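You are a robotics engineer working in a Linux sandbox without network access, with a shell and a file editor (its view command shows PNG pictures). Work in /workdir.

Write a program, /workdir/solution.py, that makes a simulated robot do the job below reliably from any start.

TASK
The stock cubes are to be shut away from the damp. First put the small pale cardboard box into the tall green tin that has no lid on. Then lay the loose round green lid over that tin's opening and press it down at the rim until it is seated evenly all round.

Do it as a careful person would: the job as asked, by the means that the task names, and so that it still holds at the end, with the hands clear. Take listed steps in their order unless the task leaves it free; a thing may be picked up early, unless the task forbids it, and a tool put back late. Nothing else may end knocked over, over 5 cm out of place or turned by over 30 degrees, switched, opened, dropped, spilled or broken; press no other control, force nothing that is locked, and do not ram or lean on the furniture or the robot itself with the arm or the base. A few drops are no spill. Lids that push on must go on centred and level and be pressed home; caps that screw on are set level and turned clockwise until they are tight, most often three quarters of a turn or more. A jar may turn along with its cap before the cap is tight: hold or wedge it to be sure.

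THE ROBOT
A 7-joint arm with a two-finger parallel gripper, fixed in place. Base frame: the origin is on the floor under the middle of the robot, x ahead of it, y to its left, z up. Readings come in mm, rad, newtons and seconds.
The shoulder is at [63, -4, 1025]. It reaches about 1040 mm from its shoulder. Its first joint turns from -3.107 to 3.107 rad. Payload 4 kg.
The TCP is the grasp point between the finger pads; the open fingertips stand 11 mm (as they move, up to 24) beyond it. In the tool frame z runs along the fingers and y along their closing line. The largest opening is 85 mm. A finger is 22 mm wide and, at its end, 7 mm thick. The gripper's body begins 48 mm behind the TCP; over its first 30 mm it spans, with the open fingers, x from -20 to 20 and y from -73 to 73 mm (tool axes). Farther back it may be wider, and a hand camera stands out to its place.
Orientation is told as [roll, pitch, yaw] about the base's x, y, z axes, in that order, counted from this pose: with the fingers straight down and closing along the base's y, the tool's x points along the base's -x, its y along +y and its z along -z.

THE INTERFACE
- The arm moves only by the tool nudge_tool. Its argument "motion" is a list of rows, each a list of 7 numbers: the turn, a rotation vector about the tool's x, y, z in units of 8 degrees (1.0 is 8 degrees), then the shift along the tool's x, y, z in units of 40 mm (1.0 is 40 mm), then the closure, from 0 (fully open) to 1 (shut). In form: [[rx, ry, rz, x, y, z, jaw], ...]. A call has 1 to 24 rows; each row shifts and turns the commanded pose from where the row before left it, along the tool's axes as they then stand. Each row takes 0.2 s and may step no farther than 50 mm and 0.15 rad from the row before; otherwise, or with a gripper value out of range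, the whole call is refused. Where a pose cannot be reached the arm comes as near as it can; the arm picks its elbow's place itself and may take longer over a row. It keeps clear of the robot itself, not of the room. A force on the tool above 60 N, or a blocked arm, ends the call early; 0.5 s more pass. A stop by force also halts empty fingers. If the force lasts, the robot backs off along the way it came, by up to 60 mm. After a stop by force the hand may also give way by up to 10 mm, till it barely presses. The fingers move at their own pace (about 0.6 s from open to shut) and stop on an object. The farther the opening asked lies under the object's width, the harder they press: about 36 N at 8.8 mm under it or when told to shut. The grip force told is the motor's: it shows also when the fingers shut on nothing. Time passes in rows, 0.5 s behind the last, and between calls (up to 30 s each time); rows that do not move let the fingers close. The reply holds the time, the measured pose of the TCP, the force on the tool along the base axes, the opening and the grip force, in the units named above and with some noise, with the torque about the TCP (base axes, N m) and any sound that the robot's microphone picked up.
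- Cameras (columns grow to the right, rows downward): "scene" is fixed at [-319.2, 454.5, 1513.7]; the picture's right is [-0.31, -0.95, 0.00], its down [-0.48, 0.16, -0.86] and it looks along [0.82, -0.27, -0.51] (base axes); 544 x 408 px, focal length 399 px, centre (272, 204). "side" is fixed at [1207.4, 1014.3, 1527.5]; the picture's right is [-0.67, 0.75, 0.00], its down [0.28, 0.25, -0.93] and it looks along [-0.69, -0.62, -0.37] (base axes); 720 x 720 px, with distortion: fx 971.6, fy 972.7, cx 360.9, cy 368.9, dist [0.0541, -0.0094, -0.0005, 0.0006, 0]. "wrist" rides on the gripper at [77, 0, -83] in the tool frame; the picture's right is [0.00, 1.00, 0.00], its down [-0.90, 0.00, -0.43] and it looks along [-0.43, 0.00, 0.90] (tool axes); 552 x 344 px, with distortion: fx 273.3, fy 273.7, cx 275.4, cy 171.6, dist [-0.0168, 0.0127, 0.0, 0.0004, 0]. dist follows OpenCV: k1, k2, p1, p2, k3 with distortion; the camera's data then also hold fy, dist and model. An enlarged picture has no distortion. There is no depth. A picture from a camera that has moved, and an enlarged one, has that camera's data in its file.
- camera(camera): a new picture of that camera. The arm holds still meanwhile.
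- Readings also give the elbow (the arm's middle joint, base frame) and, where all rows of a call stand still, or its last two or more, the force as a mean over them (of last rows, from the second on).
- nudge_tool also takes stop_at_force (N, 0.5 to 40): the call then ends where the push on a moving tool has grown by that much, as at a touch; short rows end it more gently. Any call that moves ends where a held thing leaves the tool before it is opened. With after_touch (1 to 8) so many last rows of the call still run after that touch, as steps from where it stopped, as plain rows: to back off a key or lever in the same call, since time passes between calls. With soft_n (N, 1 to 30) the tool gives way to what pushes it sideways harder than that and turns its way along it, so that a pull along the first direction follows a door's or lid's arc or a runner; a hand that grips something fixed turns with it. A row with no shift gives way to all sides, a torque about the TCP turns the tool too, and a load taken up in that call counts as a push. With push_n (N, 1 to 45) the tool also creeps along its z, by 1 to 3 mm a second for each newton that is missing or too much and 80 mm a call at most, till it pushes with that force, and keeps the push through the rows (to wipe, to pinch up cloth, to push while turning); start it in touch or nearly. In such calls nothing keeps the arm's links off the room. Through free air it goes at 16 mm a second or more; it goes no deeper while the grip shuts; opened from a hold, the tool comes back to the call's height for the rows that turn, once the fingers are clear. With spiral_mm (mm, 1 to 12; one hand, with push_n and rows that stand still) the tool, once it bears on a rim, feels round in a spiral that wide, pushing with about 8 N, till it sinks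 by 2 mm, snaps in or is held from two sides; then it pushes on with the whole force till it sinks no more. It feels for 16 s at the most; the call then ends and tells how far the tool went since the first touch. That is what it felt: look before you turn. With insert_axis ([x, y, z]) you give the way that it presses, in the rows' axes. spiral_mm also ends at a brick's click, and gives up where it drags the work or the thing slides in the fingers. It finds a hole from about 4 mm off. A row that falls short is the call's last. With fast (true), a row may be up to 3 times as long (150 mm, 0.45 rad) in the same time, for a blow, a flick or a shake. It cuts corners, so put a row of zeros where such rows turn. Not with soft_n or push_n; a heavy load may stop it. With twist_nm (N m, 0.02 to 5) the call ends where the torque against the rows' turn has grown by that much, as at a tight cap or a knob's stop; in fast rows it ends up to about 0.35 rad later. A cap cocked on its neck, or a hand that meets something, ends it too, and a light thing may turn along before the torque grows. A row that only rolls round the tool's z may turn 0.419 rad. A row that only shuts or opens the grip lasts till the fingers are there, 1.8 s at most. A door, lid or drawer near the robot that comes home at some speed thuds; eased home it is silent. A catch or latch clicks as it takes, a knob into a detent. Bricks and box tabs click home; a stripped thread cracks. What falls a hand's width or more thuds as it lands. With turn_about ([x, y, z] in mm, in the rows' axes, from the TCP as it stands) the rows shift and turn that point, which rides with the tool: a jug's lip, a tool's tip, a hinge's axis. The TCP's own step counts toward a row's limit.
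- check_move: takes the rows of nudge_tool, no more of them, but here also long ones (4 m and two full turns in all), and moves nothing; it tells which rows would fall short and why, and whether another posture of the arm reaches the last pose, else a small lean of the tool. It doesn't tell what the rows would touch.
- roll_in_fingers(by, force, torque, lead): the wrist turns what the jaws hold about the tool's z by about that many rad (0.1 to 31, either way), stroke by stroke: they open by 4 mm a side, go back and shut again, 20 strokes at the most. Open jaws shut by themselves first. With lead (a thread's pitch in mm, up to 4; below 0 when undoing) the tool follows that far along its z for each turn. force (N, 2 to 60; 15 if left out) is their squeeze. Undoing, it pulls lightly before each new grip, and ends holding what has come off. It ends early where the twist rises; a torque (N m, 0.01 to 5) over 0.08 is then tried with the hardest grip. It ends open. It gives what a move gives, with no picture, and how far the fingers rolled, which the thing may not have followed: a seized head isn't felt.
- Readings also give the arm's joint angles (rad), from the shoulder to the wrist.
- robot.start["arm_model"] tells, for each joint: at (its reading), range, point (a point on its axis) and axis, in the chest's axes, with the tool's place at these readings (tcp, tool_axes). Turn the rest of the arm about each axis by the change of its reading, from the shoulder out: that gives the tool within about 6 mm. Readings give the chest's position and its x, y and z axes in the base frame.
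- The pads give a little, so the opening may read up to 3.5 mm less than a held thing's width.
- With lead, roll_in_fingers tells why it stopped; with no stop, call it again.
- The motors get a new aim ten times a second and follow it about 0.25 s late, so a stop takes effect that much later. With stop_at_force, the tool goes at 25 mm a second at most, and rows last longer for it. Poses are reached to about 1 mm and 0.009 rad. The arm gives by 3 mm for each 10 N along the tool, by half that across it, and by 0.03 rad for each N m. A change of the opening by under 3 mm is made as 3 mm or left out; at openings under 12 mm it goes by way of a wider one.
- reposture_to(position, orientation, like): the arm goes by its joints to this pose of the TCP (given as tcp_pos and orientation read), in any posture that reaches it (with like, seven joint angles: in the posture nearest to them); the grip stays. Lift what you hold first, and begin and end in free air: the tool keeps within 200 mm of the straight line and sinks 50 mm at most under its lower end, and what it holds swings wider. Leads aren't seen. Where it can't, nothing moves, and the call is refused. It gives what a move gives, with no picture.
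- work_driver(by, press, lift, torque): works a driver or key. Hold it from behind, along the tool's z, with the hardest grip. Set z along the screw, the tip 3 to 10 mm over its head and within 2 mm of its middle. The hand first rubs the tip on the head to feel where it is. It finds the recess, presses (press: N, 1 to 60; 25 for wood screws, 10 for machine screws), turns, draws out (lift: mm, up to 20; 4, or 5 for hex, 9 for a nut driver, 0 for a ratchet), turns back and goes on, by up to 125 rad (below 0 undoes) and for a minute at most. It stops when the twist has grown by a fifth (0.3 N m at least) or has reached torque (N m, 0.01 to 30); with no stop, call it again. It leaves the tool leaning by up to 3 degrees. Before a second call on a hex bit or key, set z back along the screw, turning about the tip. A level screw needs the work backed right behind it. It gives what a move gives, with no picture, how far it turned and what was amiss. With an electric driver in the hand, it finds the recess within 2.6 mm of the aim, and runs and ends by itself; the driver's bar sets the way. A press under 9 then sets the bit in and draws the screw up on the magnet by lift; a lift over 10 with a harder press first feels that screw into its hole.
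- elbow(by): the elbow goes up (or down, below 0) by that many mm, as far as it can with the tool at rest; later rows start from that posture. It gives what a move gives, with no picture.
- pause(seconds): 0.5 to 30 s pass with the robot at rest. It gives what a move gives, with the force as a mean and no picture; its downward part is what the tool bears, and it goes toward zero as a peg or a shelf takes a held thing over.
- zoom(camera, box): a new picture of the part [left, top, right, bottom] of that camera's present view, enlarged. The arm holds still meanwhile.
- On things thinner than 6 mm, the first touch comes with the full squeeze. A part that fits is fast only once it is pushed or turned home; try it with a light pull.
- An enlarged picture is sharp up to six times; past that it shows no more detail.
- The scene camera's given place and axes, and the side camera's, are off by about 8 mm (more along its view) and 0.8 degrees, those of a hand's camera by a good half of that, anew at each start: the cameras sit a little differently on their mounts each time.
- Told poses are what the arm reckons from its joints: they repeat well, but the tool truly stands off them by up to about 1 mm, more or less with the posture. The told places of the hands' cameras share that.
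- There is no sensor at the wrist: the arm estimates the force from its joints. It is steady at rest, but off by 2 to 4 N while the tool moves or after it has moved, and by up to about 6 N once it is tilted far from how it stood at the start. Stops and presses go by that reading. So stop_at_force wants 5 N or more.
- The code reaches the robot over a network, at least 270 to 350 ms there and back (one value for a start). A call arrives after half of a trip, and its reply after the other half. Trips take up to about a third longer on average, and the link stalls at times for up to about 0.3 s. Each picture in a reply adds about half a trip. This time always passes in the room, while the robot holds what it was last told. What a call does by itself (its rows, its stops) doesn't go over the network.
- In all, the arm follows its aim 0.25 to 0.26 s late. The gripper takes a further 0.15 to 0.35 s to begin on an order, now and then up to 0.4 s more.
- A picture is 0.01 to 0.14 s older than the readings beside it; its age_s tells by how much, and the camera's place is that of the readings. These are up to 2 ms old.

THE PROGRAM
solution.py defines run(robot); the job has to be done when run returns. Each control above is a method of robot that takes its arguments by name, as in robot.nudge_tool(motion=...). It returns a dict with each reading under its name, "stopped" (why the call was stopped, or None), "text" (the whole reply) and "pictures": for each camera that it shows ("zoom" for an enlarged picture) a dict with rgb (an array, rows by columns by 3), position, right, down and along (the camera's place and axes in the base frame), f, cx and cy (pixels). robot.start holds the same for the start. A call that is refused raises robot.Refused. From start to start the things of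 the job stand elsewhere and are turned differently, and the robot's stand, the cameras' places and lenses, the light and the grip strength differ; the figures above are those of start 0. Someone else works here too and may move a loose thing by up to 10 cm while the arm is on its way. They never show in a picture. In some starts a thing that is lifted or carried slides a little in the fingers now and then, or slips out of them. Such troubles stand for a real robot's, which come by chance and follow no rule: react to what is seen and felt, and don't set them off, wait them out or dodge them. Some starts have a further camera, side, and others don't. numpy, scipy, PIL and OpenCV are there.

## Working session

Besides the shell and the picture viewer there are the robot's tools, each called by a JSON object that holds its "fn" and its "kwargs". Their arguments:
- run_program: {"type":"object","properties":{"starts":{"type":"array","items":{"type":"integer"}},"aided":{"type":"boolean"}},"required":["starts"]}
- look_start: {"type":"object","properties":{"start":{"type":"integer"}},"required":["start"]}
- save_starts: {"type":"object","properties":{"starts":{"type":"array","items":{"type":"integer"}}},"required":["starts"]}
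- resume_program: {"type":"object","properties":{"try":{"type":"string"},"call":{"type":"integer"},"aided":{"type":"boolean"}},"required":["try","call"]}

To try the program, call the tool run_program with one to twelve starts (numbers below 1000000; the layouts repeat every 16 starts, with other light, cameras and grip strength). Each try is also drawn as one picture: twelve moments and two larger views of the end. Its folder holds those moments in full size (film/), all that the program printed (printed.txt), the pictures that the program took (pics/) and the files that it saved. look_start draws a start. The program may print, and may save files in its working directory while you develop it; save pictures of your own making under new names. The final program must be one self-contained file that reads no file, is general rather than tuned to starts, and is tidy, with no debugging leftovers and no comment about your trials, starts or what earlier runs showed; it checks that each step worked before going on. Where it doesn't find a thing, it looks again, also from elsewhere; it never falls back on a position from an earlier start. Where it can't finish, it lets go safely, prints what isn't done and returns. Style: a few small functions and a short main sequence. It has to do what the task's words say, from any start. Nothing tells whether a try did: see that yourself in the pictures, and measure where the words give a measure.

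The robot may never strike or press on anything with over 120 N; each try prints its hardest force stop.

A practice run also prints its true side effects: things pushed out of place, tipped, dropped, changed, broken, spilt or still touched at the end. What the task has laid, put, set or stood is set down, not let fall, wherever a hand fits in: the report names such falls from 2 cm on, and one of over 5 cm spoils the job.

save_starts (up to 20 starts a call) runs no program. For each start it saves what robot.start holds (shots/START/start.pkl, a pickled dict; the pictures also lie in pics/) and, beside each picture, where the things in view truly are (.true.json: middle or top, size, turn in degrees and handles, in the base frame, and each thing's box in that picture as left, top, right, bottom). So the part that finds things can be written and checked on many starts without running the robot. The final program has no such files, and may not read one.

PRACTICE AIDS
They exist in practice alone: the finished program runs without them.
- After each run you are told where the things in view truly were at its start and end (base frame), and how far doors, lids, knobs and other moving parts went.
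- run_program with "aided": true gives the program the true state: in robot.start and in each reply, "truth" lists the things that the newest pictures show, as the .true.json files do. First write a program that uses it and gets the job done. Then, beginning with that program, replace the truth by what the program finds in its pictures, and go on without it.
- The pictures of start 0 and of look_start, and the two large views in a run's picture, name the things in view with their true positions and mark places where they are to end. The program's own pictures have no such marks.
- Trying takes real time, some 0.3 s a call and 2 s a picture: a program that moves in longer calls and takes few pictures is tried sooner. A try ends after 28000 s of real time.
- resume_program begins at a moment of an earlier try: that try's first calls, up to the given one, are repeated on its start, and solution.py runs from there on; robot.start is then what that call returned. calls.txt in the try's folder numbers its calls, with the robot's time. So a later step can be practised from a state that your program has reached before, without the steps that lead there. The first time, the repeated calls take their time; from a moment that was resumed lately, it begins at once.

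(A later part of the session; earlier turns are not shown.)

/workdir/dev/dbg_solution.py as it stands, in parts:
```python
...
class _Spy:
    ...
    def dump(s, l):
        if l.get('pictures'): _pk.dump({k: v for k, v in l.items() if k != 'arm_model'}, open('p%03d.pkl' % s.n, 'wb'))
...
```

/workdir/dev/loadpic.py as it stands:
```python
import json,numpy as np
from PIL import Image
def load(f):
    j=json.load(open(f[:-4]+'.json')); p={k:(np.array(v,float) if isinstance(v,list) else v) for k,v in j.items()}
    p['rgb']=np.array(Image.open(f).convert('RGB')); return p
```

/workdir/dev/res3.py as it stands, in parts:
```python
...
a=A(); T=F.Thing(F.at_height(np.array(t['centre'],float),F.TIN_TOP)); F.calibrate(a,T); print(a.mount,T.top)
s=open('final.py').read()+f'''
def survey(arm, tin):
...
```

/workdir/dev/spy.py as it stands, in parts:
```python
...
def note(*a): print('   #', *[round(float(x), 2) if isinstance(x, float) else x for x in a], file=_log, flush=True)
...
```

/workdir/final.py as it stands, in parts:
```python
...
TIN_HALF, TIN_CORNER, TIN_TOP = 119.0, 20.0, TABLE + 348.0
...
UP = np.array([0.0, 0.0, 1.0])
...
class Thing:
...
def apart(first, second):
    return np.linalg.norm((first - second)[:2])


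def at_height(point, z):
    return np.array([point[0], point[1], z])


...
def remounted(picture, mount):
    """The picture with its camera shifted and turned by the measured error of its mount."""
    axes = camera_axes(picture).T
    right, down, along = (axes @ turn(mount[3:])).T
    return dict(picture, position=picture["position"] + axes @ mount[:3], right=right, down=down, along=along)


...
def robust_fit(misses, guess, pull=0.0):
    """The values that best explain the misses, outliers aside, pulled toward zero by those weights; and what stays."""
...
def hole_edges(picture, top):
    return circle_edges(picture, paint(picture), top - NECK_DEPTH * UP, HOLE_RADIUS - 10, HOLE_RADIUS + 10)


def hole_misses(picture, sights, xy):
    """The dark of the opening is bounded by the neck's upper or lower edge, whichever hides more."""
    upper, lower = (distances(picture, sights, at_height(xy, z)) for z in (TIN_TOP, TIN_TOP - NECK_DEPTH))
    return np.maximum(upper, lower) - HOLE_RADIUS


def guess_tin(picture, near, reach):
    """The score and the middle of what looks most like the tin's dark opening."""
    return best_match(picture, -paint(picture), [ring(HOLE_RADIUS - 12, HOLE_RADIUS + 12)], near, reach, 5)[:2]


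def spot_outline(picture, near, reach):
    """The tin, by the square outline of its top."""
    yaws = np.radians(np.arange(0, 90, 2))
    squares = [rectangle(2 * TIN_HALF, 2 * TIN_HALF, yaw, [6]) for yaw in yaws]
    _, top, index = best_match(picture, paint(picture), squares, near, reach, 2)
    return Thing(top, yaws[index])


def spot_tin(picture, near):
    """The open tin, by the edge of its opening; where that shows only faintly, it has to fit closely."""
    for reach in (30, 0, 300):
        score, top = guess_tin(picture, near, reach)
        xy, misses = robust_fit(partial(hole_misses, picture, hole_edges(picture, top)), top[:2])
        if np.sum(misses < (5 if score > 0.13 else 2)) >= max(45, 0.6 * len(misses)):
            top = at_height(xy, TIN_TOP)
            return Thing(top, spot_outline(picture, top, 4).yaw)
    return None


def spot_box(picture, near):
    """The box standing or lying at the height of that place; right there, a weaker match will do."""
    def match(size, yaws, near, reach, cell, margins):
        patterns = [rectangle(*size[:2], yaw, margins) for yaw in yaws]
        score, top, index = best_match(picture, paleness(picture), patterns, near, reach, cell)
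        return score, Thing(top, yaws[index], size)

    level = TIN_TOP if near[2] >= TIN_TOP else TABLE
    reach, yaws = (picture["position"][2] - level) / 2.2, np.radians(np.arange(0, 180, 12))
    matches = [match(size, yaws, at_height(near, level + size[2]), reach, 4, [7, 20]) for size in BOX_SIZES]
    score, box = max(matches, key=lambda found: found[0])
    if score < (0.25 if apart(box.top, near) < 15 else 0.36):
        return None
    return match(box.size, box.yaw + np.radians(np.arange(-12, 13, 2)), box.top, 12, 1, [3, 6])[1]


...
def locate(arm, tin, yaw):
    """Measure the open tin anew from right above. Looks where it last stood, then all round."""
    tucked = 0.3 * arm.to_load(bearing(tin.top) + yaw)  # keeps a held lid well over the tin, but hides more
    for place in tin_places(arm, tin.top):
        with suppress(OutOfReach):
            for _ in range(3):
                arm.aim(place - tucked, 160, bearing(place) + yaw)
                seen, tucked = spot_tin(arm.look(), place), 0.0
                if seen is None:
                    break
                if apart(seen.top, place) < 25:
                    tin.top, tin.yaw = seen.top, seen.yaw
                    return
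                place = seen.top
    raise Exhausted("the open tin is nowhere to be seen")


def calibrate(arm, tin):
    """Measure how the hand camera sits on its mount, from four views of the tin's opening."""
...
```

View /workdir/m.png

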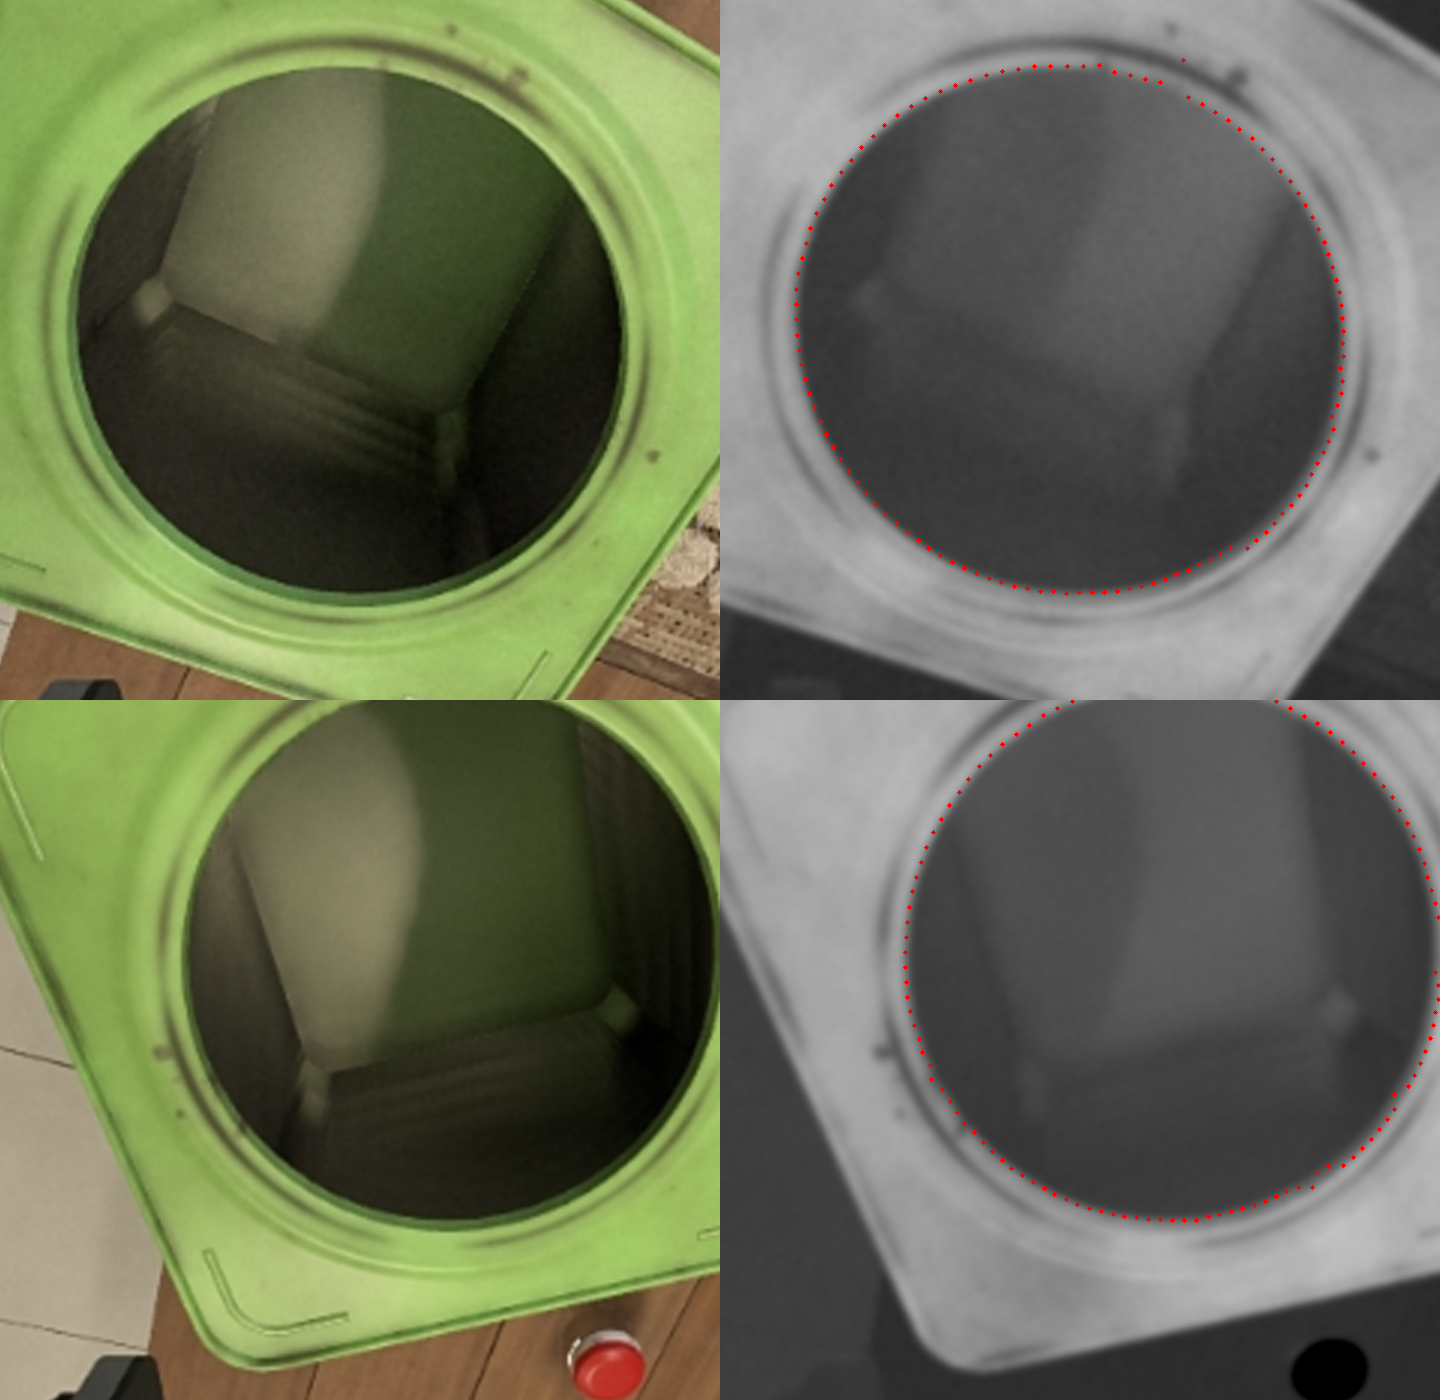

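```bash
cd /workdir; cat > dev/mounts.py <<'E'
import sys,glob,pickle,re,numpy as np
sys.path[:0]=['/workdir','/workdir/dev']
import final as F
from loadpic import load
from multiprocessing import Pool
np.set_printoptions(suppress=True,precision=1,linewidth=200)
class A:
    def __init__(s,p): s.p=list(p)
    def aim(s,*a): pass
    def look(s): return s.p.pop(0)
def one(d):
    pk=sorted(glob.glob(d+'/p*.pkl')); cal=[];first=None
    for f in pk[:14]:
        x=pickle.load(open(f,'rb')); w=x.get('where','')
        if 'calibrate' in w and len(cal)<4: cal.append(x['pictures']['wrist']); t=x.get('truth')
        elif 'survey/locate/look' in w and not cal: first=x['pictures']['wrist']
    if len(cal)<4 or first is None: return None
    near=F.guess_tin(first,F.at_height(first['position'],F.TIN_TOP),250)[1]
    a=A(cal); T=F.Thing(near)
    try: F.calibrate(a,T)
    except F.Trouble: return None
    return d,first,cal,T.top,a.mount
if __name__=='__main__':
    seen={}
    for d in sorted(glob.glob('runs/*_start*'),key=lambda d:-int(d.split('/')[1].split('_')[0])):
        s=d.split('start')[1]
        if s not in seen and int(d.split('/')[1].split('_')[0])>=70 and len(glob.glob(d+'/p*.pkl'))>8: seen[s]=d
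    R=[r for r in Pool(8).map(one,list(seen.values())) if r]
    for d,ns,near in (('runs/108_start3130',(61,64,66,70,74),[432,276]),):
        P=[load(f'{d}/pics/{n:03d}_wrist.png') for n in ns]; a=A(P[1:]); T=F.Thing(np.array([*near,F.TIN_TOP])); F.calibrate(a,T)
        R.append((d,P[0],P[1:],T.top,a.mount)); print(d,T.top,a.mount[:3],np.degrees(a.mount[3:]))
    pickle.dump(R,open('dev/mounts.pkl','wb'))
    M=np.array([np.r_[r[4][:3],np.degrees(r[4][3:])] for r in R]); np.set_printoptions(precision=2)
    print(len(M),'mean',M.mean(0),'sd',M.std(0),'max',np.abs(M).max(0)); print(np.sort(M[:,2]).round(1))
E
nproc; time python3 dev/mounts.py
```

```text
2
runs/108_start3130 [ 432.3  275.7 1068. ] [ 0.3 -1.4 11. ] [ 0.2  0.1 -0. ]
64 mean [ 0.29  0.13 -0.14 -0.1   0.05 -0.02] sd [2.97 2.62 5.25 0.28 0.23 0.08] max [ 6.58  7.11 16.35  0.65  0.52  0.2 ]
[-11.7  -8.6  -8.3  -8.   -7.3  -6.6  -6.4  -6.4  -6.2  -6.2  -5.7  -5.3  -5.2  -5.1  -4.6  -4.5  -4.1  -3.8  -3.4  -3.2  -3.1  -2.9  -2.8  -2.3  -2.2  -1.9  -1.5  -1.   -0.9  -0.6  -0.4  -0.1   0.
   0.5   0.6   0.7   0.8   1.    1.    1.3   1.3   1.3   1.8   2.    2.    2.8   3.3   3.4   3.6   3.6   4.3   4.4   4.6   5.7   6.    6.1   6.3   6.7   6.9   7.    7.    7.6  11.   16.3]
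real	0m6.112s
user	0m7.983s
sys	0m1.852s
```

```bash
cd /workdir; python3 - <<'E'
s=open('final.py').read()
a=s[s.index("def spot_tin(picture, near):"):s.index("def spot_box(")]
b='''def spot_tin(picture, near, any_size):
    """The open tin, by the edge of its opening; where that shows only faintly, it has to fit closely."""
    for reach in (30, 0, 300):
        score, top = guess_tin(picture, near, reach)
        sights = hole_edges(picture, top)
        x, misses = robust_fit(lambda x: hole_misses(picture, sights, x) - any_size * x[2], top - top[2] * UP, UP)
        if np.sum(misses < (5 if score > 0.13 else 2)) >= max(45, 0.6 * len(misses)):
            top = at_height(x, TIN_TOP)
            return Thing(top, spot_outline(picture, top, 4).yaw)
    return None


'''
b=b.replace("top - top[2] * UP, UP)","at_height(top, 0.0), UP)")
s=s.replace(a,b)
a="""                seen, tucked = spot_tin(arm.look(), place), 0.0
"""
b="""                seen, tucked = spot_tin(arm.look(), place, any_size=not arm.mount.any()), 0.0
"""
assert a in s; s=s.replace(a,b)
open('final.py','w').write(s)
E
awk 'length>120{print FILENAME": "FNR}' final.py
cat > dev/t_mount.py <<'E'
import sys,pickle,numpy as np
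sys.path[:0]=['/workdir','/workdir/dev']
import final as F, final_v3 as O
from multiprocessing import Pool
from mounts import A
R=pickle.load(open('/workdir/dev/mounts.pkl','rb'))
def one(i):
    d,first,cal,top,mount=R[i]; rng=np.random.default_rng(i); out=[]
    for along in (-22,-15,0,11,15,22):
        e=np.r_[rng.normal(0,4,2),along,rng.normal(0,0.007,3)]
        bad=lambda p:F.remounted(F.remounted(p,mount),-e)
        near=top+np.r_[rng.normal(0,8,2),0]
        old=O.spot_tin(bad(first),near); new=F.spot_tin(bad(first),near,True)
        err=np.nan
        if new is not None:
            a=A(map(bad,cal)); T=F.Thing(new.top)
            try: F.calibrate(a,T); err=F.apart(T.top,top); 
            except F.Trouble: err=99
        out.append((old is not None,new is not None,err,a.mount[2]-along if err<99 else np.nan))
    return out
if __name__=='__main__':
    X=np.array(Pool(2).map(one,range(len(R))),float)
    for k,al in enumerate((-22,-15,0,11,15,22)):
        x=X[:,k]; print(al,'old',int(x[:,0].sum()),'new',int(x[:,1].sum()),'of',len(x),'calib fail',int((x[:,2]==99).sum()),'top err max',np.nanmax(np.where(x[:,2]<99,x[:,2],np.nan)).round(2),'along err max',np.nanmax(np.abs(x[:,3])).round(2))
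E
time python3 dev/t_mount.py
```

```text
-22 old 29 new 64 of 64 calib fail 1 top err max 0.39 along err max 2.28
-15 old 50 new 64 of 64 calib fail 0 top err max 0.22 along err max 1.22
0 old 64 new 64 of 64 calib fail 0 top err max 0.22 along err max 0.51
11 old 56 new 64 of 64 calib fail 0 top err max 0.27 along err max 1.17
15 old 51 new 64 of 64 calib fail 0 top err max 0.45 along err max 1.51
22 old 33 new 64 of 64 calib fail 0 top err max 0.62 along err max 1.9
real	0m50.315s
user	1m21.609s
sys	0m10.520s
```

```bash
cd /workdir; cat > dev/t_fp.py <<'E'
import sys,glob,pickle,numpy as np
sys.path[:0]=['/workdir','/workdir/dev']
import final as F, final_v3 as O
from multiprocessing import Pool
def one(f):
    d=pickle.load(open(f,'rb'))
    if 'wrist' not in d.get('pictures',{}) or 'where' not in d: return None
    p=d['pictures']['wrist']; t={x['name'].split()[-1]:x for x in d['truth']}
    top=F.at_height(np.array(t['tin']['centre'],float),F.TIN_TOP) if 'tin' in t else None
    if 'put_on/locate' in d['where'] or 'put_in/locate' in d['where']:
        a,b=O.spot_tin(p,top),F.spot_tin(p,top,False)
        return ('same',f,(a is None)==(b is None) and (a is None or F.apart(a.top,b.top)<0.1))
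    if p['position'][2]<1200 or 'lid_on' in d['where'] or 'put_on' in d['where']: return None
    r=F.spot_tin(p,F.at_height(np.array(d['tcp_pos']),F.TIN_TOP),True)
    return ('fp',f,r is None or (top is not None and F.apart(r.top,top)<20))
if __name__=='__main__':
    R=[r for r in Pool(2).map(one,sorted(glob.glob('runs/10[56]_start*/p*.pkl'))) if r]
    for k in ('same','fp'): print(k,sum(r[0]==k for r in R),[r[1] for r in R if r[0]==k and not r[2]])
E
time python3 dev/t_fp.py
cat > dev/mk_spy.sh <<'E'
cd /workdir; { cat final.py; cat <<'P'

_lg = let_go
def let_go(arm):
    import sys; note("TROUBLE", sys.exc_info()[1]); _lg(arm)
_st = spot_tin
def spot_tin(*a, **k):
    r = _st(*a, **k)
    if r is None: note("MISS tin")
    return r
_sl = seat_lid
def seat_lid(*a, **k):
    r = _sl(*a, **k)
    if not r: note("COCKED")
    return r
P
cat dev/spy.py; } > solution.py
E
sh dev/mk_spy.sh; python3 -c "import ast;ast.parse(open('/workdir/solution.py').read())"
```

```text
same 99 []
fp 187 ['runs/105_start2111/p016.pkl', 'runs/105_start2113/p018.pkl', 'runs/105_start84/p160.pkl', 'runs/105_start84/p164.pkl', 'runs/106_start2111/p017.pkl', 'runs/106_start2113/p031.pkl', 'runs/106_start2119/p016.pkl', 'runs/106_start2119/p048.pkl', 'runs/106_start2119/p051.pkl', 'runs/106_start2119/p055.pkl', 'runs/106_start2119/p060.pkl', 'runs/106_start2121/p028.pkl', 'runs/106_start90/p114.pkl', 'runs/106_start90/p121.pkl', 'runs/106_start90/p125.pkl', 'runs/106_start90/p129.pkl', 'runs/106_start90/p133.pkl', 'runs/106_start90/p137.pkl', 'runs/106_start90/p141.pkl']
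real	0m18.066s
user	0m21.860s
sys	0m3.184s
```

```bash
cd /workdir; python3 - <<'E'
import sys,pickle,numpy as np
sys.path[:0]=['/workdir']
import final as F, final_v3 as O
from PIL import Image
L=['runs/105_start2111/p016.pkl', 'runs/105_start2113/p018.pkl', 'runs/105_start84/p160.pkl', 'runs/105_start84/p164.pkl', 'runs/106_start2111/p017.pkl', 'runs/106_start2113/p031.pkl', 'runs/106_start2119/p016.pkl', 'runs/106_start2119/p048.pkl', 'runs/106_start2119/p051.pkl', 'runs/106_start2119/p055.pkl', 'runs/106_start2119/p060.pkl', 'runs/106_start2121/p028.pkl', 'runs/106_start90/p114.pkl', 'runs/106_start90/p121.pkl', 'runs/106_start90/p125.pkl', 'runs/106_start90/p129.pkl', 'runs/106_start90/p133.pkl', 'runs/106_start90/p137.pkl', 'runs/106_start90/p141.pkl']
im=Image.new('RGB',(414*4,258*5))
for i,f in enumerate(L):
    d=pickle.load(open(f,'rb')); p=d['pictures']['wrist']; t={x['name'].split()[-1]:x for x in d['truth']}
    near=F.at_height(np.array(d['tcp_pos']),F.TIN_TOP)
    r=F.spot_tin(p,near,True); o=O.spot_tin(p,near)
    print(f,d['where'][-28:],r.top[:2].round(),None if o is None else o.top[:2].round(),t.get('tin',{}).get('centre'))
    im.paste(Image.fromarray(p['rgb']).resize((414,258)),(i%4*414,i//4*258))
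im.save('m.png')
E
```

```text
runs/105_start2111/p016.pkl persist/stow_box/search/look [628.  70.] None [465.0, 342.0, 894.0]
runs/105_start2113/p018.pkl persist/stow_box/search/look [626.  50.] None [458.0, 307.0, 894.0]
runs/105_start84/p160.pkl persist/shut_tin/search/look [ 466. -137.] None [480.0, 229.0, 894.0]
runs/105_start84/p164.pkl persist/shut_tin/search/look [ 659. -213.] None [480.0, 229.0, 894.0]
runs/106_start2111/p017.pkl persist/stow_box/search/look [625.  70.] None [465.0, 342.0, 894.0]
runs/106_start2113/p031.pkl persist/stow_box/search/look [621.  39.] None [458.0, 307.0, 894.0]
runs/106_start2119/p016.pkl persist/stow_box/search/look [574. 136.] None [364.0, 371.0, 894.0]
runs/106_start2119/p048.pkl persist/stow_box/search/look [594. 169.] None [364.0, 371.0, 894.0]
runs/106_start2119/p051.pkl persist/stow_box/search/look [488.  42.] None [364.0, 371.0, 894.0]
runs/106_start2119/p055.pkl persist/stow_box/search/look [702.  60.] None [364.0, 371.0, 894.0]
runs/106_start2119/p060.pkl persist/stow_box/search/look [267. 612.] None [364.0, 371.0, 894.0]
runs/106_start2121/p028.pkl persist/stow_box/search/look [641.  43.] None [566.0, 330.0, 895.0]
runs/106_start90/p114.pkl persist/shut_tin/search/look [244. 515.] None [425.0, 262.0, 894.0]
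runs/106_start90/p121.pkl persist/shut_tin/search/look [ 76. 661.] None [425.0, 262.0, 894.0]
runs/106_start90/p125.pkl persist/shut_tin/search/look [636.  30.] None [425.0, 262.0, 894.0]
runs/106_start90/p129.pkl persist/shut_tin/search/look [440. -86.] None [425.0, 262.0, 894.0]
runs/106_start90/p133.pkl persist/shut_tin/search/look [ 682. -124.] None [425.0, 262.0, 894.0]
runs/106_start90/p137.pkl persist/shut_tin/search/look [-81. 520.] None [425.0, 262.0, 894.0]
runs/106_start90/p141.pkl persist/shut_tin/search/look [ 478. -254.] None [425.0, 262.0, 894.0]
```

View /workdir/m.png

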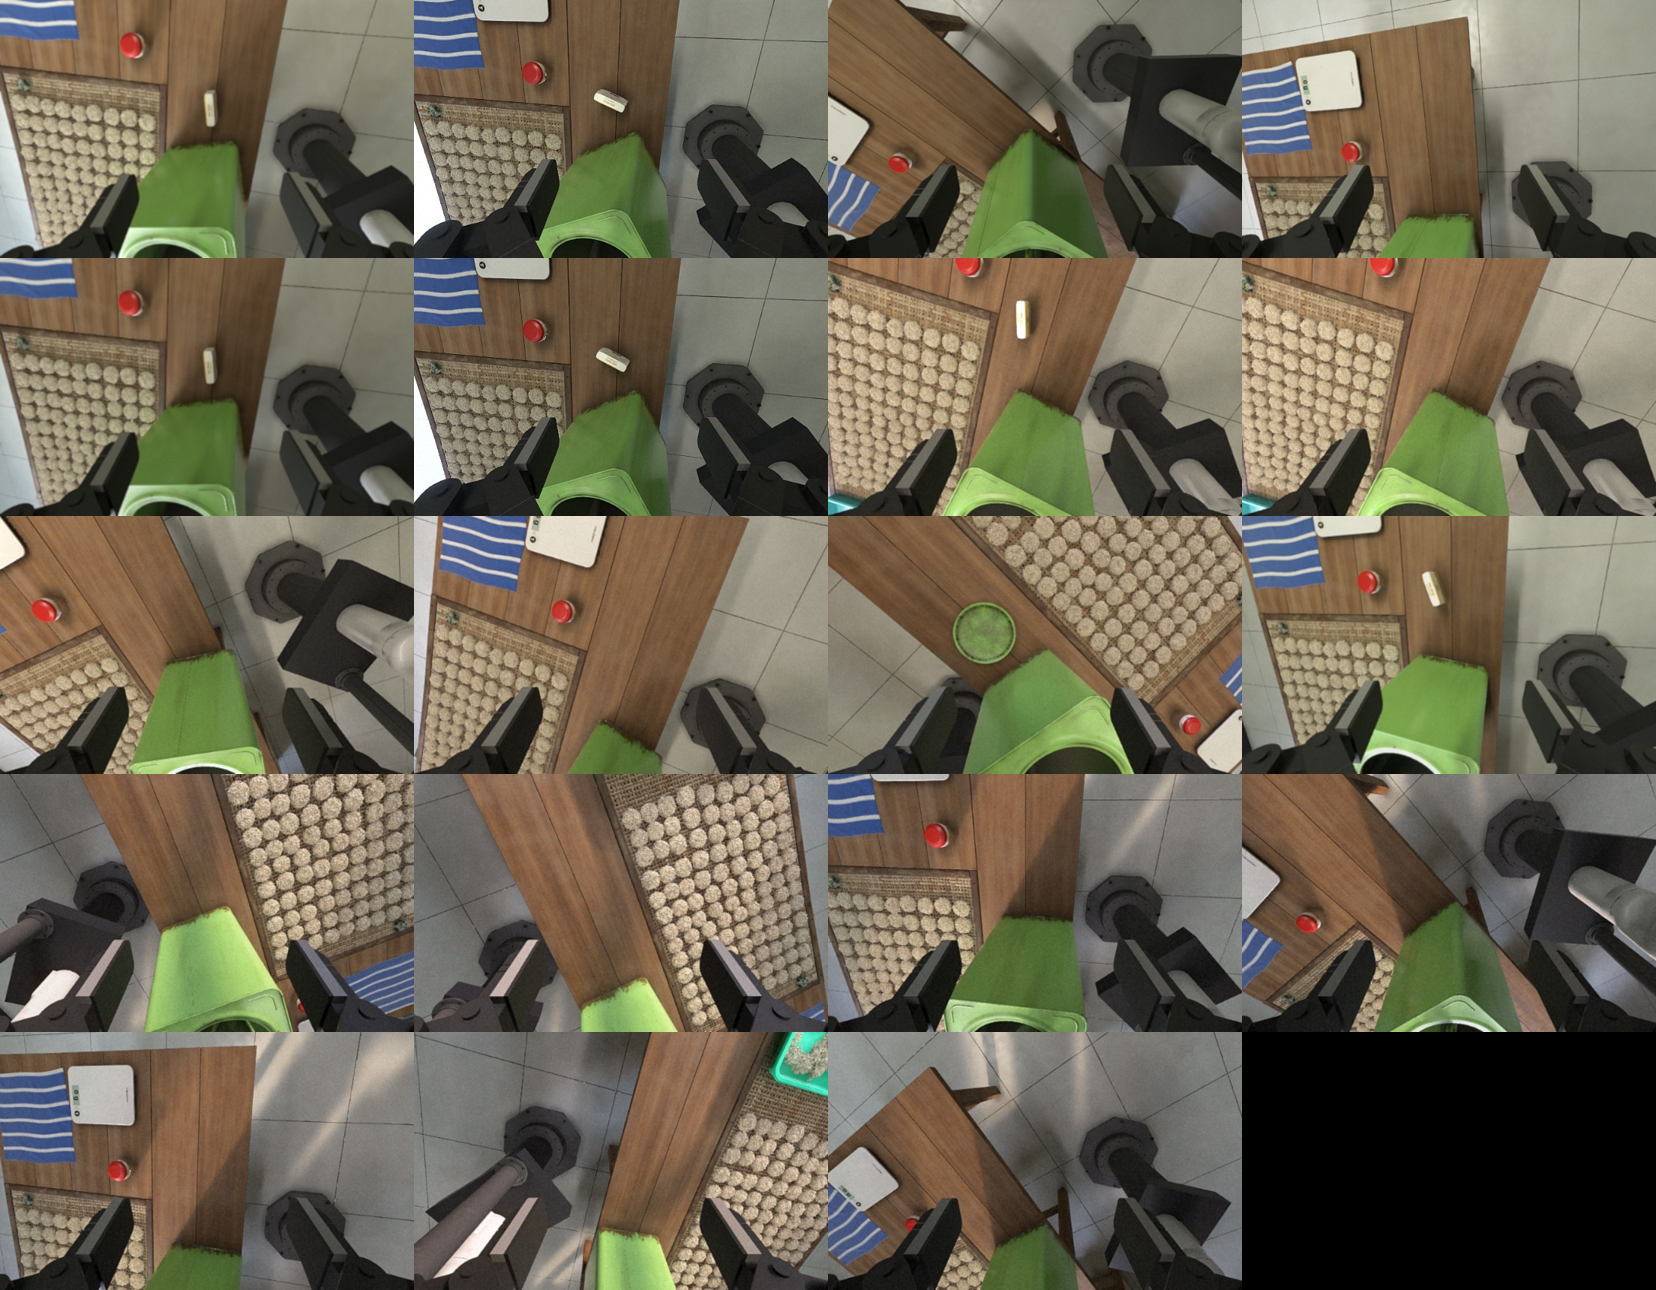

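```bash
cd /workdir; python3 - <<'E'
s=open('final.py').read()
a=s[s.index("def spot_tin(picture, near, any_size):"):s.index("def spot_box(")]
b='''def spot_tin(picture, near, calibrated):
    """The open tin, by the edge of its opening; where that shows only faintly, it has to fit closely."""
    for reach in (30, 0, 300):
        score, top = guess_tin(picture, near, reach)
        sights, clear = hole_edges(picture, top), score > 0.13
        any_size = clear and not calibrated  # a camera that sits off along its view shows it too large or small
        x, misses = robust_fit(lambda x: hole_misses(picture, sights, x) - any_size * x[2], at_height(top, 0.0), UP)
        if np.sum(misses < (5 if clear else 2)) >= max(45, 0.6 * len(misses)):
            top = at_height(x, TIN_TOP)
            return Thing(top, spot_outline(picture, top, 4).yaw)
    return None


'''
s=s.replace(a,b)
a="spot_tin(arm.look(), place, any_size=not arm.mount.any())"
b="spot_tin(arm.look(), place, calibrated=arm.mount.any())"
assert a in s; s=s.replace(a,b)
open('final.py','w').write(s)
E
awk 'length>120{print FILENAME": "FNR}' final.py
sed -i 's/F.spot_tin(bad(first),near,True)/F.spot_tin(bad(first),near,False)/' dev/t_mount.py
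sed -i 's/F.spot_tin(p,top,False)/F.spot_tin(p,top,True)/; s/F.TIN_TOP),True)/F.TIN_TOP),False)/' dev/t_fp.py
python3 dev/t_mount.py; python3 dev/t_fp.py
python3 - <<'E'
import sys,pickle,numpy as np
sys.path[:0]=['/workdir']
import final as F
R=pickle.load(open('/workdir/dev/mounts.pkl','rb'))
print(np.sort([F.guess_tin(r[1],r[3],30)[0] for r in R]).round(2))
E
sh dev/mk_spy.sh
```

```text
-22 old 29 new 64 of 64 calib fail 1 top err max 0.39 along err max 2.28
-15 old 50 new 64 of 64 calib fail 0 top err max 0.22 along err max 1.22
0 old 64 new 64 of 64 calib fail 0 top err max 0.22 along err max 0.51
11 old 56 new 64 of 64 calib fail 0 top err max 0.27 along err max 1.17
15 old 51 new 64 of 64 calib fail 0 top err max 0.45 along err max 1.51
22 old 33 new 64 of 64 calib fail 0 top err max 0.62 along err max 1.9
same 99 []
fp 187 []
[0.25 0.28 0.29 0.29 0.29 0.3  0.3  0.31 0.32 0.33 0.33 0.33 0.33 0.34
 0.34 0.34 0.35 0.35 0.36 0.37 0.37 0.37 0.38 0.38 0.38 0.38 0.39 0.39
 0.39 0.41 0.43 0.43 0.43 0.44 0.44 0.45 0.45 0.45 0.45 0.45 0.46 0.46
 0.46 0.46 0.47 0.47 0.48 0.49 0.49 0.49 0.5  0.5  0.5  0.5  0.51 0.51
 0.52 0.52 0.54 0.54 0.54 0.54 0.55 0.56]
```

{"fn": "run_program", "kwargs": {"starts": [3130,4135,4136,4137,4138,4139,4140,4141,4142,4143,4144,4145], "aided": true}}

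```text
start 3130: the program ran to its end; ended at 275 s after 132 calls; force stops 0; side effects: none; picture: runs/109_start3130/film.png
truly, at the start (base frame, mm): stock cube box middle [710.0, 215.0, 758.0], turned -75.0 degrees; stained cracker tin middle [432.0, 276.0, 894.0], turned 46.0 degrees
truly, at the end (base frame, mm): stock cube box middle [418.0, 285.0, 760.0], turned -33.0 degrees; stained cracker tin middle [432.0, 277.0, 894.0], turned 46.0 degrees; stained tin lid middle [432.0, 277.0, 1066.0], turned -129.0 degrees
truly, parts that move: dial turns from 0 (shut) to 355 (open) degrees: 0 at the start, 0 to 0 on the way, 0 at the end
The box is in the tin, and the lid is seated all round.

start 4135: the program ran to its end; ended at 304 s after 144 calls; force stops 0; side effects: none; picture: runs/109_start4135/film.png
truly, at the start (base frame, mm): stock cube box middle [683.0, 219.0, 756.0], turned -29.0 degrees; stained cracker tin middle [364.0, 371.0, 894.0], turned -146.0 degrees
truly, at the end (base frame, mm): stock cube box middle [360.0, 369.0, 760.0], turned -15.0 degrees; stained cracker tin middle [364.0, 371.0, 894.0], turned -146.0 degrees; stained tin lid middle [364.0, 372.0, 1066.0], turned -115.0 degrees
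truly, parts that move: dial turns from 0 (shut) to 355 (open) degrees: 0 at the start, 0 to 0 on the way, 0 at the end
The box is in the tin, and the lid is seated all round.

start 4136: the program ran to its end; ended at 275 s after 130 calls; force stops 0; side effects: none; picture: runs/109_start4136/film.png
truly, at the start (base frame, mm): stock cube box middle [687.0, 169.0, 756.0], turned -117.0 degrees; stained cracker tin middle [507.0, 330.0, 894.0], turned -22.0 degrees
truly, at the end (base frame, mm): stock cube box middle [507.0, 330.0, 760.0], turned 151.0 degrees; stained cracker tin middle [507.0, 330.0, 894.0], turned -22.0 degrees; stained tin lid middle [507.0, 330.0, 1066.0], turned -128.0 degrees
truly, parts that move: dial turns from 0 (shut) to 355 (open) degrees: 0 at the start, 0 to 0 on the way, 0 at the end
The box is in the tin, and the lid is seated all round.

start 4137: the program ran to its end; ended at 274 s after 127 calls; force stops 0; side effects: none; picture: runs/109_start4137/film.png
truly, at the start (base frame, mm): stock cube box middle [798.0, 116.0, 756.0], turned -28.0 degrees; stained cracker tin middle [566.0, 330.0, 895.0], turned -54.0 degrees
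truly, at the end (base frame, mm): stock cube box middle [551.0, 351.0, 761.0], turned -27.0 degrees; stained cracker tin middle [566.0, 330.0, 895.0], turned -54.0 degrees; stained tin lid middle [564.0, 328.0, 1068.0], turned -134.0 degrees
truly, parts that move: dial turns from 0 (shut) to 355 (open) degrees: 0 at the start, 0 to 0 on the way, 0 at the end; kitchen scale tare button slides from 0 (shut) to 2 (open) mm: -0 at the start, -0 to -0 on the way, -0 at the end
The box is in the tin, and the lid is seated all round.

start 4138: the program ran to its end; ended at 671 s after 300 calls; force stops 0; side effects: none; picture: runs/109_start4138/film.png
truly, at the start (base frame, mm): stock cube box middle [710.0, 215.0, 758.0], turned -75.0 degrees; stained cracker tin middle [432.0, 276.0, 894.0], turned 46.0 degrees
truly, at the end (base frame, mm): stock cube box middle [430.0, 277.0, 760.0], turned -28.0 degrees; stained cracker tin middle [432.0, 276.0, 894.0], turned 46.0 degrees; stained tin lid middle [286.0, 422.0, 724.0], turned -74.0 degrees
truly, parts that move: dial turns from 0 (shut) to 355 (open) degrees: 0 at the start, 0 to 0 on the way, 0 at the end
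Not done: seat the lid on the tin (the fingers did not come down astride the lid's rim).

start 4139: the program ran to its end; ended at 437 s after 200 calls; force stops 0; side effects: none; picture: runs/109_start4139/film.png
truly, at the start (base frame, mm): stock cube box middle [716.0, 1.0, 756.0], turned -83.0 degrees; stained cracker tin middle [595.0, 293.0, 895.0], turned -60.0 degrees
truly, at the end (base frame, mm): stock cube box middle [624.0, 293.0, 761.0], turned -42.0 degrees; stained cracker tin middle [594.0, 294.0, 895.0], turned -60.0 degrees; stained tin lid middle [593.0, 293.0, 1068.0], turned -108.0 degrees
truly, parts that move: dial turns from 0 (shut) to 355 (open) degrees: 0 at the start, 0 to 0 on the way, 0 at the end
The box is in the tin, and the lid is seated all round.

start 4140: the program ran to its end; ended at 305 s after 144 calls; force stops 0; side effects: none; picture: runs/109_start4140/film.png
truly, at the start (base frame, mm): stock cube box middle [631.0, 129.0, 756.0], turned 152.0 degrees; stained cracker tin middle [462.0, 310.0, 894.0], turned 86.0 degrees
truly, at the end (base frame, mm): stock cube box middle [471.0, 306.0, 760.0], turned 155.0 degrees; stained cracker tin middle [462.0, 311.0, 894.0], turned 86.0 degrees; stained tin lid middle [462.0, 311.0, 1066.0], turned -127.0 degrees
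truly, parts that move: dial turns from 0 (shut) to 355 (open) degrees: 0 at the start, 0 to 0 on the way, 0 at the end
The box is in the tin, and the lid is seated all round.

start 4141: the program ran to its end; ended at 278 s after 130 calls; force stops 0; side effects: none; picture: runs/109_start4141/film.png
truly, at the start (base frame, mm): stock cube box middle [587.0, 24.0, 756.0], turned -62.0 degrees; stained cracker tin middle [507.0, 244.0, 894.0], turned -54.0 degrees
truly, at the end (base frame, mm): stock cube box middle [502.0, 248.0, 760.0], turned -35.0 degrees; stained cracker tin middle [507.0, 244.0, 894.0], turned -54.0 degrees; stained tin lid middle [507.0, 244.0, 1066.0], turned -136.0 degrees
truly, parts that move: dial turns from 0 (shut) to 355 (open) degrees: 0 at the start, 0 to 0 on the way, 0 at the end
The box is in the tin, and the lid is seated all round.

start 4142: the program ran to its end; ended at 275 s after 131 calls; force stops 0; side effects: none; picture: runs/109_start4142/film.png
truly, at the start (base frame, mm): stock cube box middle [760.0, 213.0, 756.0], turned -159.0 degrees; stained cracker tin middle [418.0, 346.0, 894.0], turned 83.0 degrees
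truly, at the end (base frame, mm): stock cube box middle [394.0, 353.0, 760.0], turned 160.0 degrees; stained cracker tin middle [418.0, 346.0, 894.0], turned 83.0 degrees; stained tin lid middle [418.0, 346.0, 1066.0], turned -121.0 degrees
truly, parts that move: dial turns from 0 (shut) to 355 (open) degrees: 0 at the start, 0 to 0 on the way, 0 at the end
The box is in the tin, and the lid is seated all round.

start 4143: the program ran to its end; ended at 272 s after 128 calls; force stops 0; side effects: none; picture: runs/109_start4143/film.png
truly, at the start (base frame, mm): stock cube box middle [637.0, 173.0, 756.0], turned 145.0 degrees; stained cracker tin middle [465.0, 342.0, 894.0], turned -30.0 degrees
truly, at the end (base frame, mm): stock cube box middle [462.0, 343.0, 760.0], turned 154.0 degrees; stained cracker tin middle [465.0, 342.0, 894.0], turned -30.0 degrees; stained tin lid middle [466.0, 343.0, 1066.0], turned -125.0 degrees
truly, parts that move: dial turns from 0 (shut) to 355 (open) degrees: 0 at the start, 0 to 0 on the way, 0 at the end
The box is in the tin, and the lid is seated all round.

start 4144: the program ran to its end; ended at 285 s after 135 calls; force stops 0; side effects: none; picture: runs/109_start4144/film.png
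truly, at the start (base frame, mm): stock cube box middle [550.0, 127.0, 756.0], turned -119.0 degrees; stained cracker tin middle [482.0, 329.0, 895.0], turned -65.0 degrees
truly, at the end (base frame, mm): stock cube box middle [478.0, 329.0, 761.0], turned -30.0 degrees; stained cracker tin middle [482.0, 329.0, 895.0], turned -65.0 degrees; stained tin lid middle [481.0, 328.0, 1068.0], turned -127.0 degrees
truly, parts that move: dial turns from 0 (shut) to 355 (open) degrees: 0 at the start, 0 to 0 on the way, 0 at the end
The box is in the tin, and the lid is seated all round.

start 4145: the program ran to its end; ended at 361 s after 167 calls; force stops 0; side effects: none; picture: runs/109_start4145/film.png
truly, at the start (base frame, mm): stock cube box middle [660.0, 154.0, 756.0], turned -156.0 degrees; stained cracker tin middle [458.0, 307.0, 894.0], turned -17.0 degrees
truly, at the end (base frame, mm): stock cube box middle [458.0, 309.0, 760.0], turned 150.0 degrees; stained cracker tin middle [461.0, 308.0, 894.0], turned -16.0 degrees; stained tin lid middle [461.0, 309.0, 1066.0], turned -97.0 degrees
truly, parts that move: dial turns from 0 (shut) to 355 (open) degrees: 0 at the start, 0 to 0 on the way, 0 at the end
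The box is in the tin, and the lid is seated all round.
```

{"fn": "run_program", "kwargs": {"starts": [4146,4147,4148,4149,4150,4151,4152,4153,4154,4155,4156,4157], "aided": true}}

```text
start 4146: the program ran to its end; ended at 643 s after 298 calls; force stops 0; side effects: none; picture: runs/110_start4146/film.png
truly, at the start (base frame, mm): stock cube box middle [576.0, 213.0, 756.0], turned -34.0 degrees; stained cracker tin middle [453.0, 382.0, 894.0], turned 135.0 degrees
truly, at the end (base frame, mm): stock cube box middle [476.0, 377.0, 760.0], turned -23.0 degrees; stained cracker tin middle [454.0, 386.0, 894.0], turned 135.0 degrees; stained tin lid middle [454.0, 386.0, 1066.0], turned 89.0 degrees
truly, parts that move: dial turns from 0 (shut) to 355 (open) degrees: 0 at the start, 0 to 0 on the way, 0 at the end
The box is in the tin, and the lid is seated all round.

start 4147: the program ran to its end; ended at 268 s after 127 calls; force stops 0; side effects: none; picture: runs/110_start4147/film.png
truly, at the start (base frame, mm): stock cube box middle [598.0, 64.0, 756.0], turned 178.0 degrees; stained cracker tin middle [453.0, 247.0, 894.0], turned 165.0 degrees
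truly, at the end (base frame, mm): stock cube box middle [489.0, 217.0, 760.0], turned 161.0 degrees; stained cracker tin middle [454.0, 247.0, 894.0], turned 165.0 degrees; stained tin lid middle [453.0, 247.0, 1066.0], turned -132.0 degrees
truly, parts that move: dial turns from 0 (shut) to 355 (open) degrees: 0 at the start, 0 to 0 on the way, 0 at the end
The box is in the tin, and the lid is seated all round.

start 4148: the program ran to its end; ended at 284 s after 129 calls; force stops 0; side effects: none; picture: runs/110_start4148/film.png
truly, at the start (base frame, mm): stock cube box middle [712.0, 149.0, 756.0], turned -12.0 degrees; stained cracker tin middle [480.0, 231.0, 894.0], turned -133.0 degrees
truly, at the end (base frame, mm): stock cube box middle [493.0, 222.0, 760.0], turned -36.0 degrees; stained cracker tin middle [480.0, 231.0, 894.0], turned -132.0 degrees; stained tin lid middle [480.0, 231.0, 1066.0], turned -136.0 degrees
truly, parts that move: dial turns from 0 (shut) to 355 (open) degrees: 0 at the start, 0 to 0 on the way, 0 at the end
The box is in the tin, and the lid is seated all round.

start 4149: the program ran to its end; ended at 393 s after 187 calls; force stops 0; side effects: none; picture: runs/110_start4149/film.png
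truly, at the start (base frame, mm): stock cube box middle [583.0, 63.0, 756.0], turned -57.0 degrees; stained cracker tin middle [467.0, 281.0, 894.0], turned -56.0 degrees
truly, at the end (base frame, mm): stock cube box middle [468.0, 280.0, 760.0], turned -31.0 degrees; stained cracker tin middle [472.0, 278.0, 894.0], turned -56.0 degrees; stained tin lid middle [472.0, 278.0, 1066.0], turned 78.0 degrees
truly, parts that move: dial turns from 0 (shut) to 355 (open) degrees: 0 at the start, 0 to 0 on the way, 0 at the end
The box is in the tin, and the lid is seated all round.

start 4150: the program ran to its end; ended at 273 s after 130 calls; force stops 0; side effects: none; picture: runs/110_start4150/film.png
truly, at the start (base frame, mm): stock cube box middle [570.0, 115.0, 756.0], turned 32.0 degrees; stained cracker tin middle [426.0, 328.0, 894.0], turned 153.0 degrees
truly, at the end (base frame, mm): stock cube box middle [422.0, 330.0, 760.0], turned -20.0 degrees; stained cracker tin middle [426.0, 328.0, 894.0], turned 153.0 degrees; stained tin lid middle [426.0, 328.0, 1066.0], turned -123.0 degrees
truly, parts that move: dial turns from 0 (shut) to 355 (open) degrees: 0 at the start, 0 to 0 on the way, 0 at the end
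The box is in the tin, and the lid is seated all round.

start 4151: the program ran to its end; ended at 271 s after 129 calls; force stops 0; side effects: none; picture: runs/110_start4151/film.png
truly, at the start (base frame, mm): stock cube box middle [683.0, 219.0, 756.0], turned -29.0 degrees; stained cracker tin middle [364.0, 371.0, 894.0], turned -146.0 degrees
truly, at the end (base frame, mm): stock cube box middle [361.0, 373.0, 760.0], turned -15.0 degrees; stained cracker tin middle [364.0, 371.0, 894.0], turned -146.0 degrees; stained tin lid middle [364.0, 371.0, 1066.0], turned -115.0 degrees
truly, parts that move: dial turns from 0 (shut) to 355 (open) degrees: 0 at the start, 0 to 0 on the way, 0 at the end
The box is in the tin, and the lid is seated all round.

start 4152: the program ran to its end; ended at 276 s after 129 calls; force stops 0; side effects: none; picture: runs/110_start4152/film.png
truly, at the start (base frame, mm): stock cube box middle [687.0, 169.0, 756.0], turned -117.0 degrees; stained cracker tin middle [507.0, 330.0, 894.0], turned -22.0 degrees
truly, at the end (base frame, mm): stock cube box middle [462.0, 351.0, 760.0], turned 147.0 degrees; stained cracker tin middle [507.0, 330.0, 894.0], turned -22.0 degrees; stained tin lid middle [507.0, 331.0, 1066.0], turned -128.0 degrees
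truly, parts that move: dial turns from 0 (shut) to 355 (open) degrees: 0 at the start, 0 to 0 on the way, 0 at the end
The box is in the tin, and the lid is seated all round.

start 4153: the program ran to its end; ended at 581 s after 262 calls; force stops 0; side effects: none; picture: runs/110_start4153/film.png
truly, at the start (base frame, mm): stock cube box middle [798.0, 116.0, 756.0], turned -28.0 degrees; stained cracker tin middle [566.0, 330.0, 895.0], turned -54.0 degrees
truly, at the end (base frame, mm): stock cube box middle [583.0, 320.0, 761.0], turned 143.0 degrees; stained cracker tin middle [566.0, 331.0, 895.0], turned -53.0 degrees; stained tin lid middle [564.0, 330.0, 1068.0], turned 78.0 degrees
truly, parts that move: dial turns from 0 (shut) to 355 (open) degrees: 0 at the start, 0 to 0 on the way, 0 at the end; kitchen scale tare button slides from 0 (shut) to 2 (open) mm: -0 at the start, -0 to -0 on the way, -0 at the end
The box is in the tin, and the lid is seated all round.

start 4154: the program ran to its end; ended at 287 s after 141 calls; force stops 0; side effects: none; picture: runs/110_start4154/film.png
truly, at the start (base frame, mm): stock cube box middle [710.0, 215.0, 758.0], turned -75.0 degrees; stained cracker tin middle [432.0, 276.0, 894.0], turned 46.0 degrees
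truly, at the end (base frame, mm): stock cube box middle [428.0, 278.0, 760.0], turned -30.0 degrees; stained cracker tin middle [432.0, 277.0, 894.0], turned 46.0 degrees; stained tin lid middle [432.0, 277.0, 1066.0], turned -128.0 degrees
truly, parts that move: dial turns from 0 (shut) to 355 (open) degrees: 0 at the start, 0 to 0 on the way, 0 at the end
The box is in the tin, and the lid is seated all round.

start 4155: the program ran to its end; ended at 280 s after 128 calls; force stops 0; side effects: none; picture: runs/110_start4155/film.png
truly, at the start (base frame, mm): stock cube box middle [716.0, 1.0, 756.0], turned -83.0 degrees; stained cracker tin middle [595.0, 293.0, 895.0], turned -60.0 degrees
truly, at the end (base frame, mm): stock cube box middle [611.0, 293.0, 761.0], turned -47.0 degrees; stained cracker tin middle [595.0, 293.0, 895.0], turned -60.0 degrees; stained tin lid middle [593.0, 292.0, 1068.0], turned -136.0 degrees
truly, parts that move: dial turns from 0 (shut) to 355 (open) degrees: 0 at the start, 0 to 0 on the way, 0 at the end
The box is in the tin, and the lid is seated all round.

start 4156: the program ran to its end; ended at 274 s after 128 calls; force stops 0; side effects: none; picture: runs/110_start4156/film.png
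truly, at the start (base frame, mm): stock cube box middle [631.0, 129.0, 756.0], turned 152.0 degrees; stained cracker tin middle [462.0, 310.0, 894.0], turned 86.0 degrees
truly, at the end (base frame, mm): stock cube box middle [458.0, 312.0, 760.0], turned 155.0 degrees; stained cracker tin middle [462.0, 311.0, 894.0], turned 86.0 degrees; stained tin lid middle [462.0, 311.0, 1066.0], turned -128.0 degrees
truly, parts that move: dial turns from 0 (shut) to 355 (open) degrees: 0 at the start, 0 to 0 on the way, 0 at the end
The box is in the tin, and the lid is seated all round.

start 4157: the program ran to its end; ended at 511 s after 229 calls; force stops 0; side effects: none; picture: runs/110_start4157/film.png
truly, at the start (base frame, mm): stock cube box middle [587.0, 24.0, 756.0], turned -62.0 degrees; stained cracker tin middle [507.0, 244.0, 894.0], turned -54.0 degrees
truly, at the end (base frame, mm): stock cube box middle [507.0, 240.0, 760.0], turned -42.0 degrees; stained cracker tin middle [511.0, 236.0, 894.0], turned -54.0 degrees; stained tin lid middle [511.0, 236.0, 1066.0], turned -128.0 degrees
truly, parts that move: dial turns from 0 (shut) to 355 (open) degrees: 0 at the start, 0 to 0 on the way, 0 at the end
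The box is in the tin, and the lid is seated all round.
```

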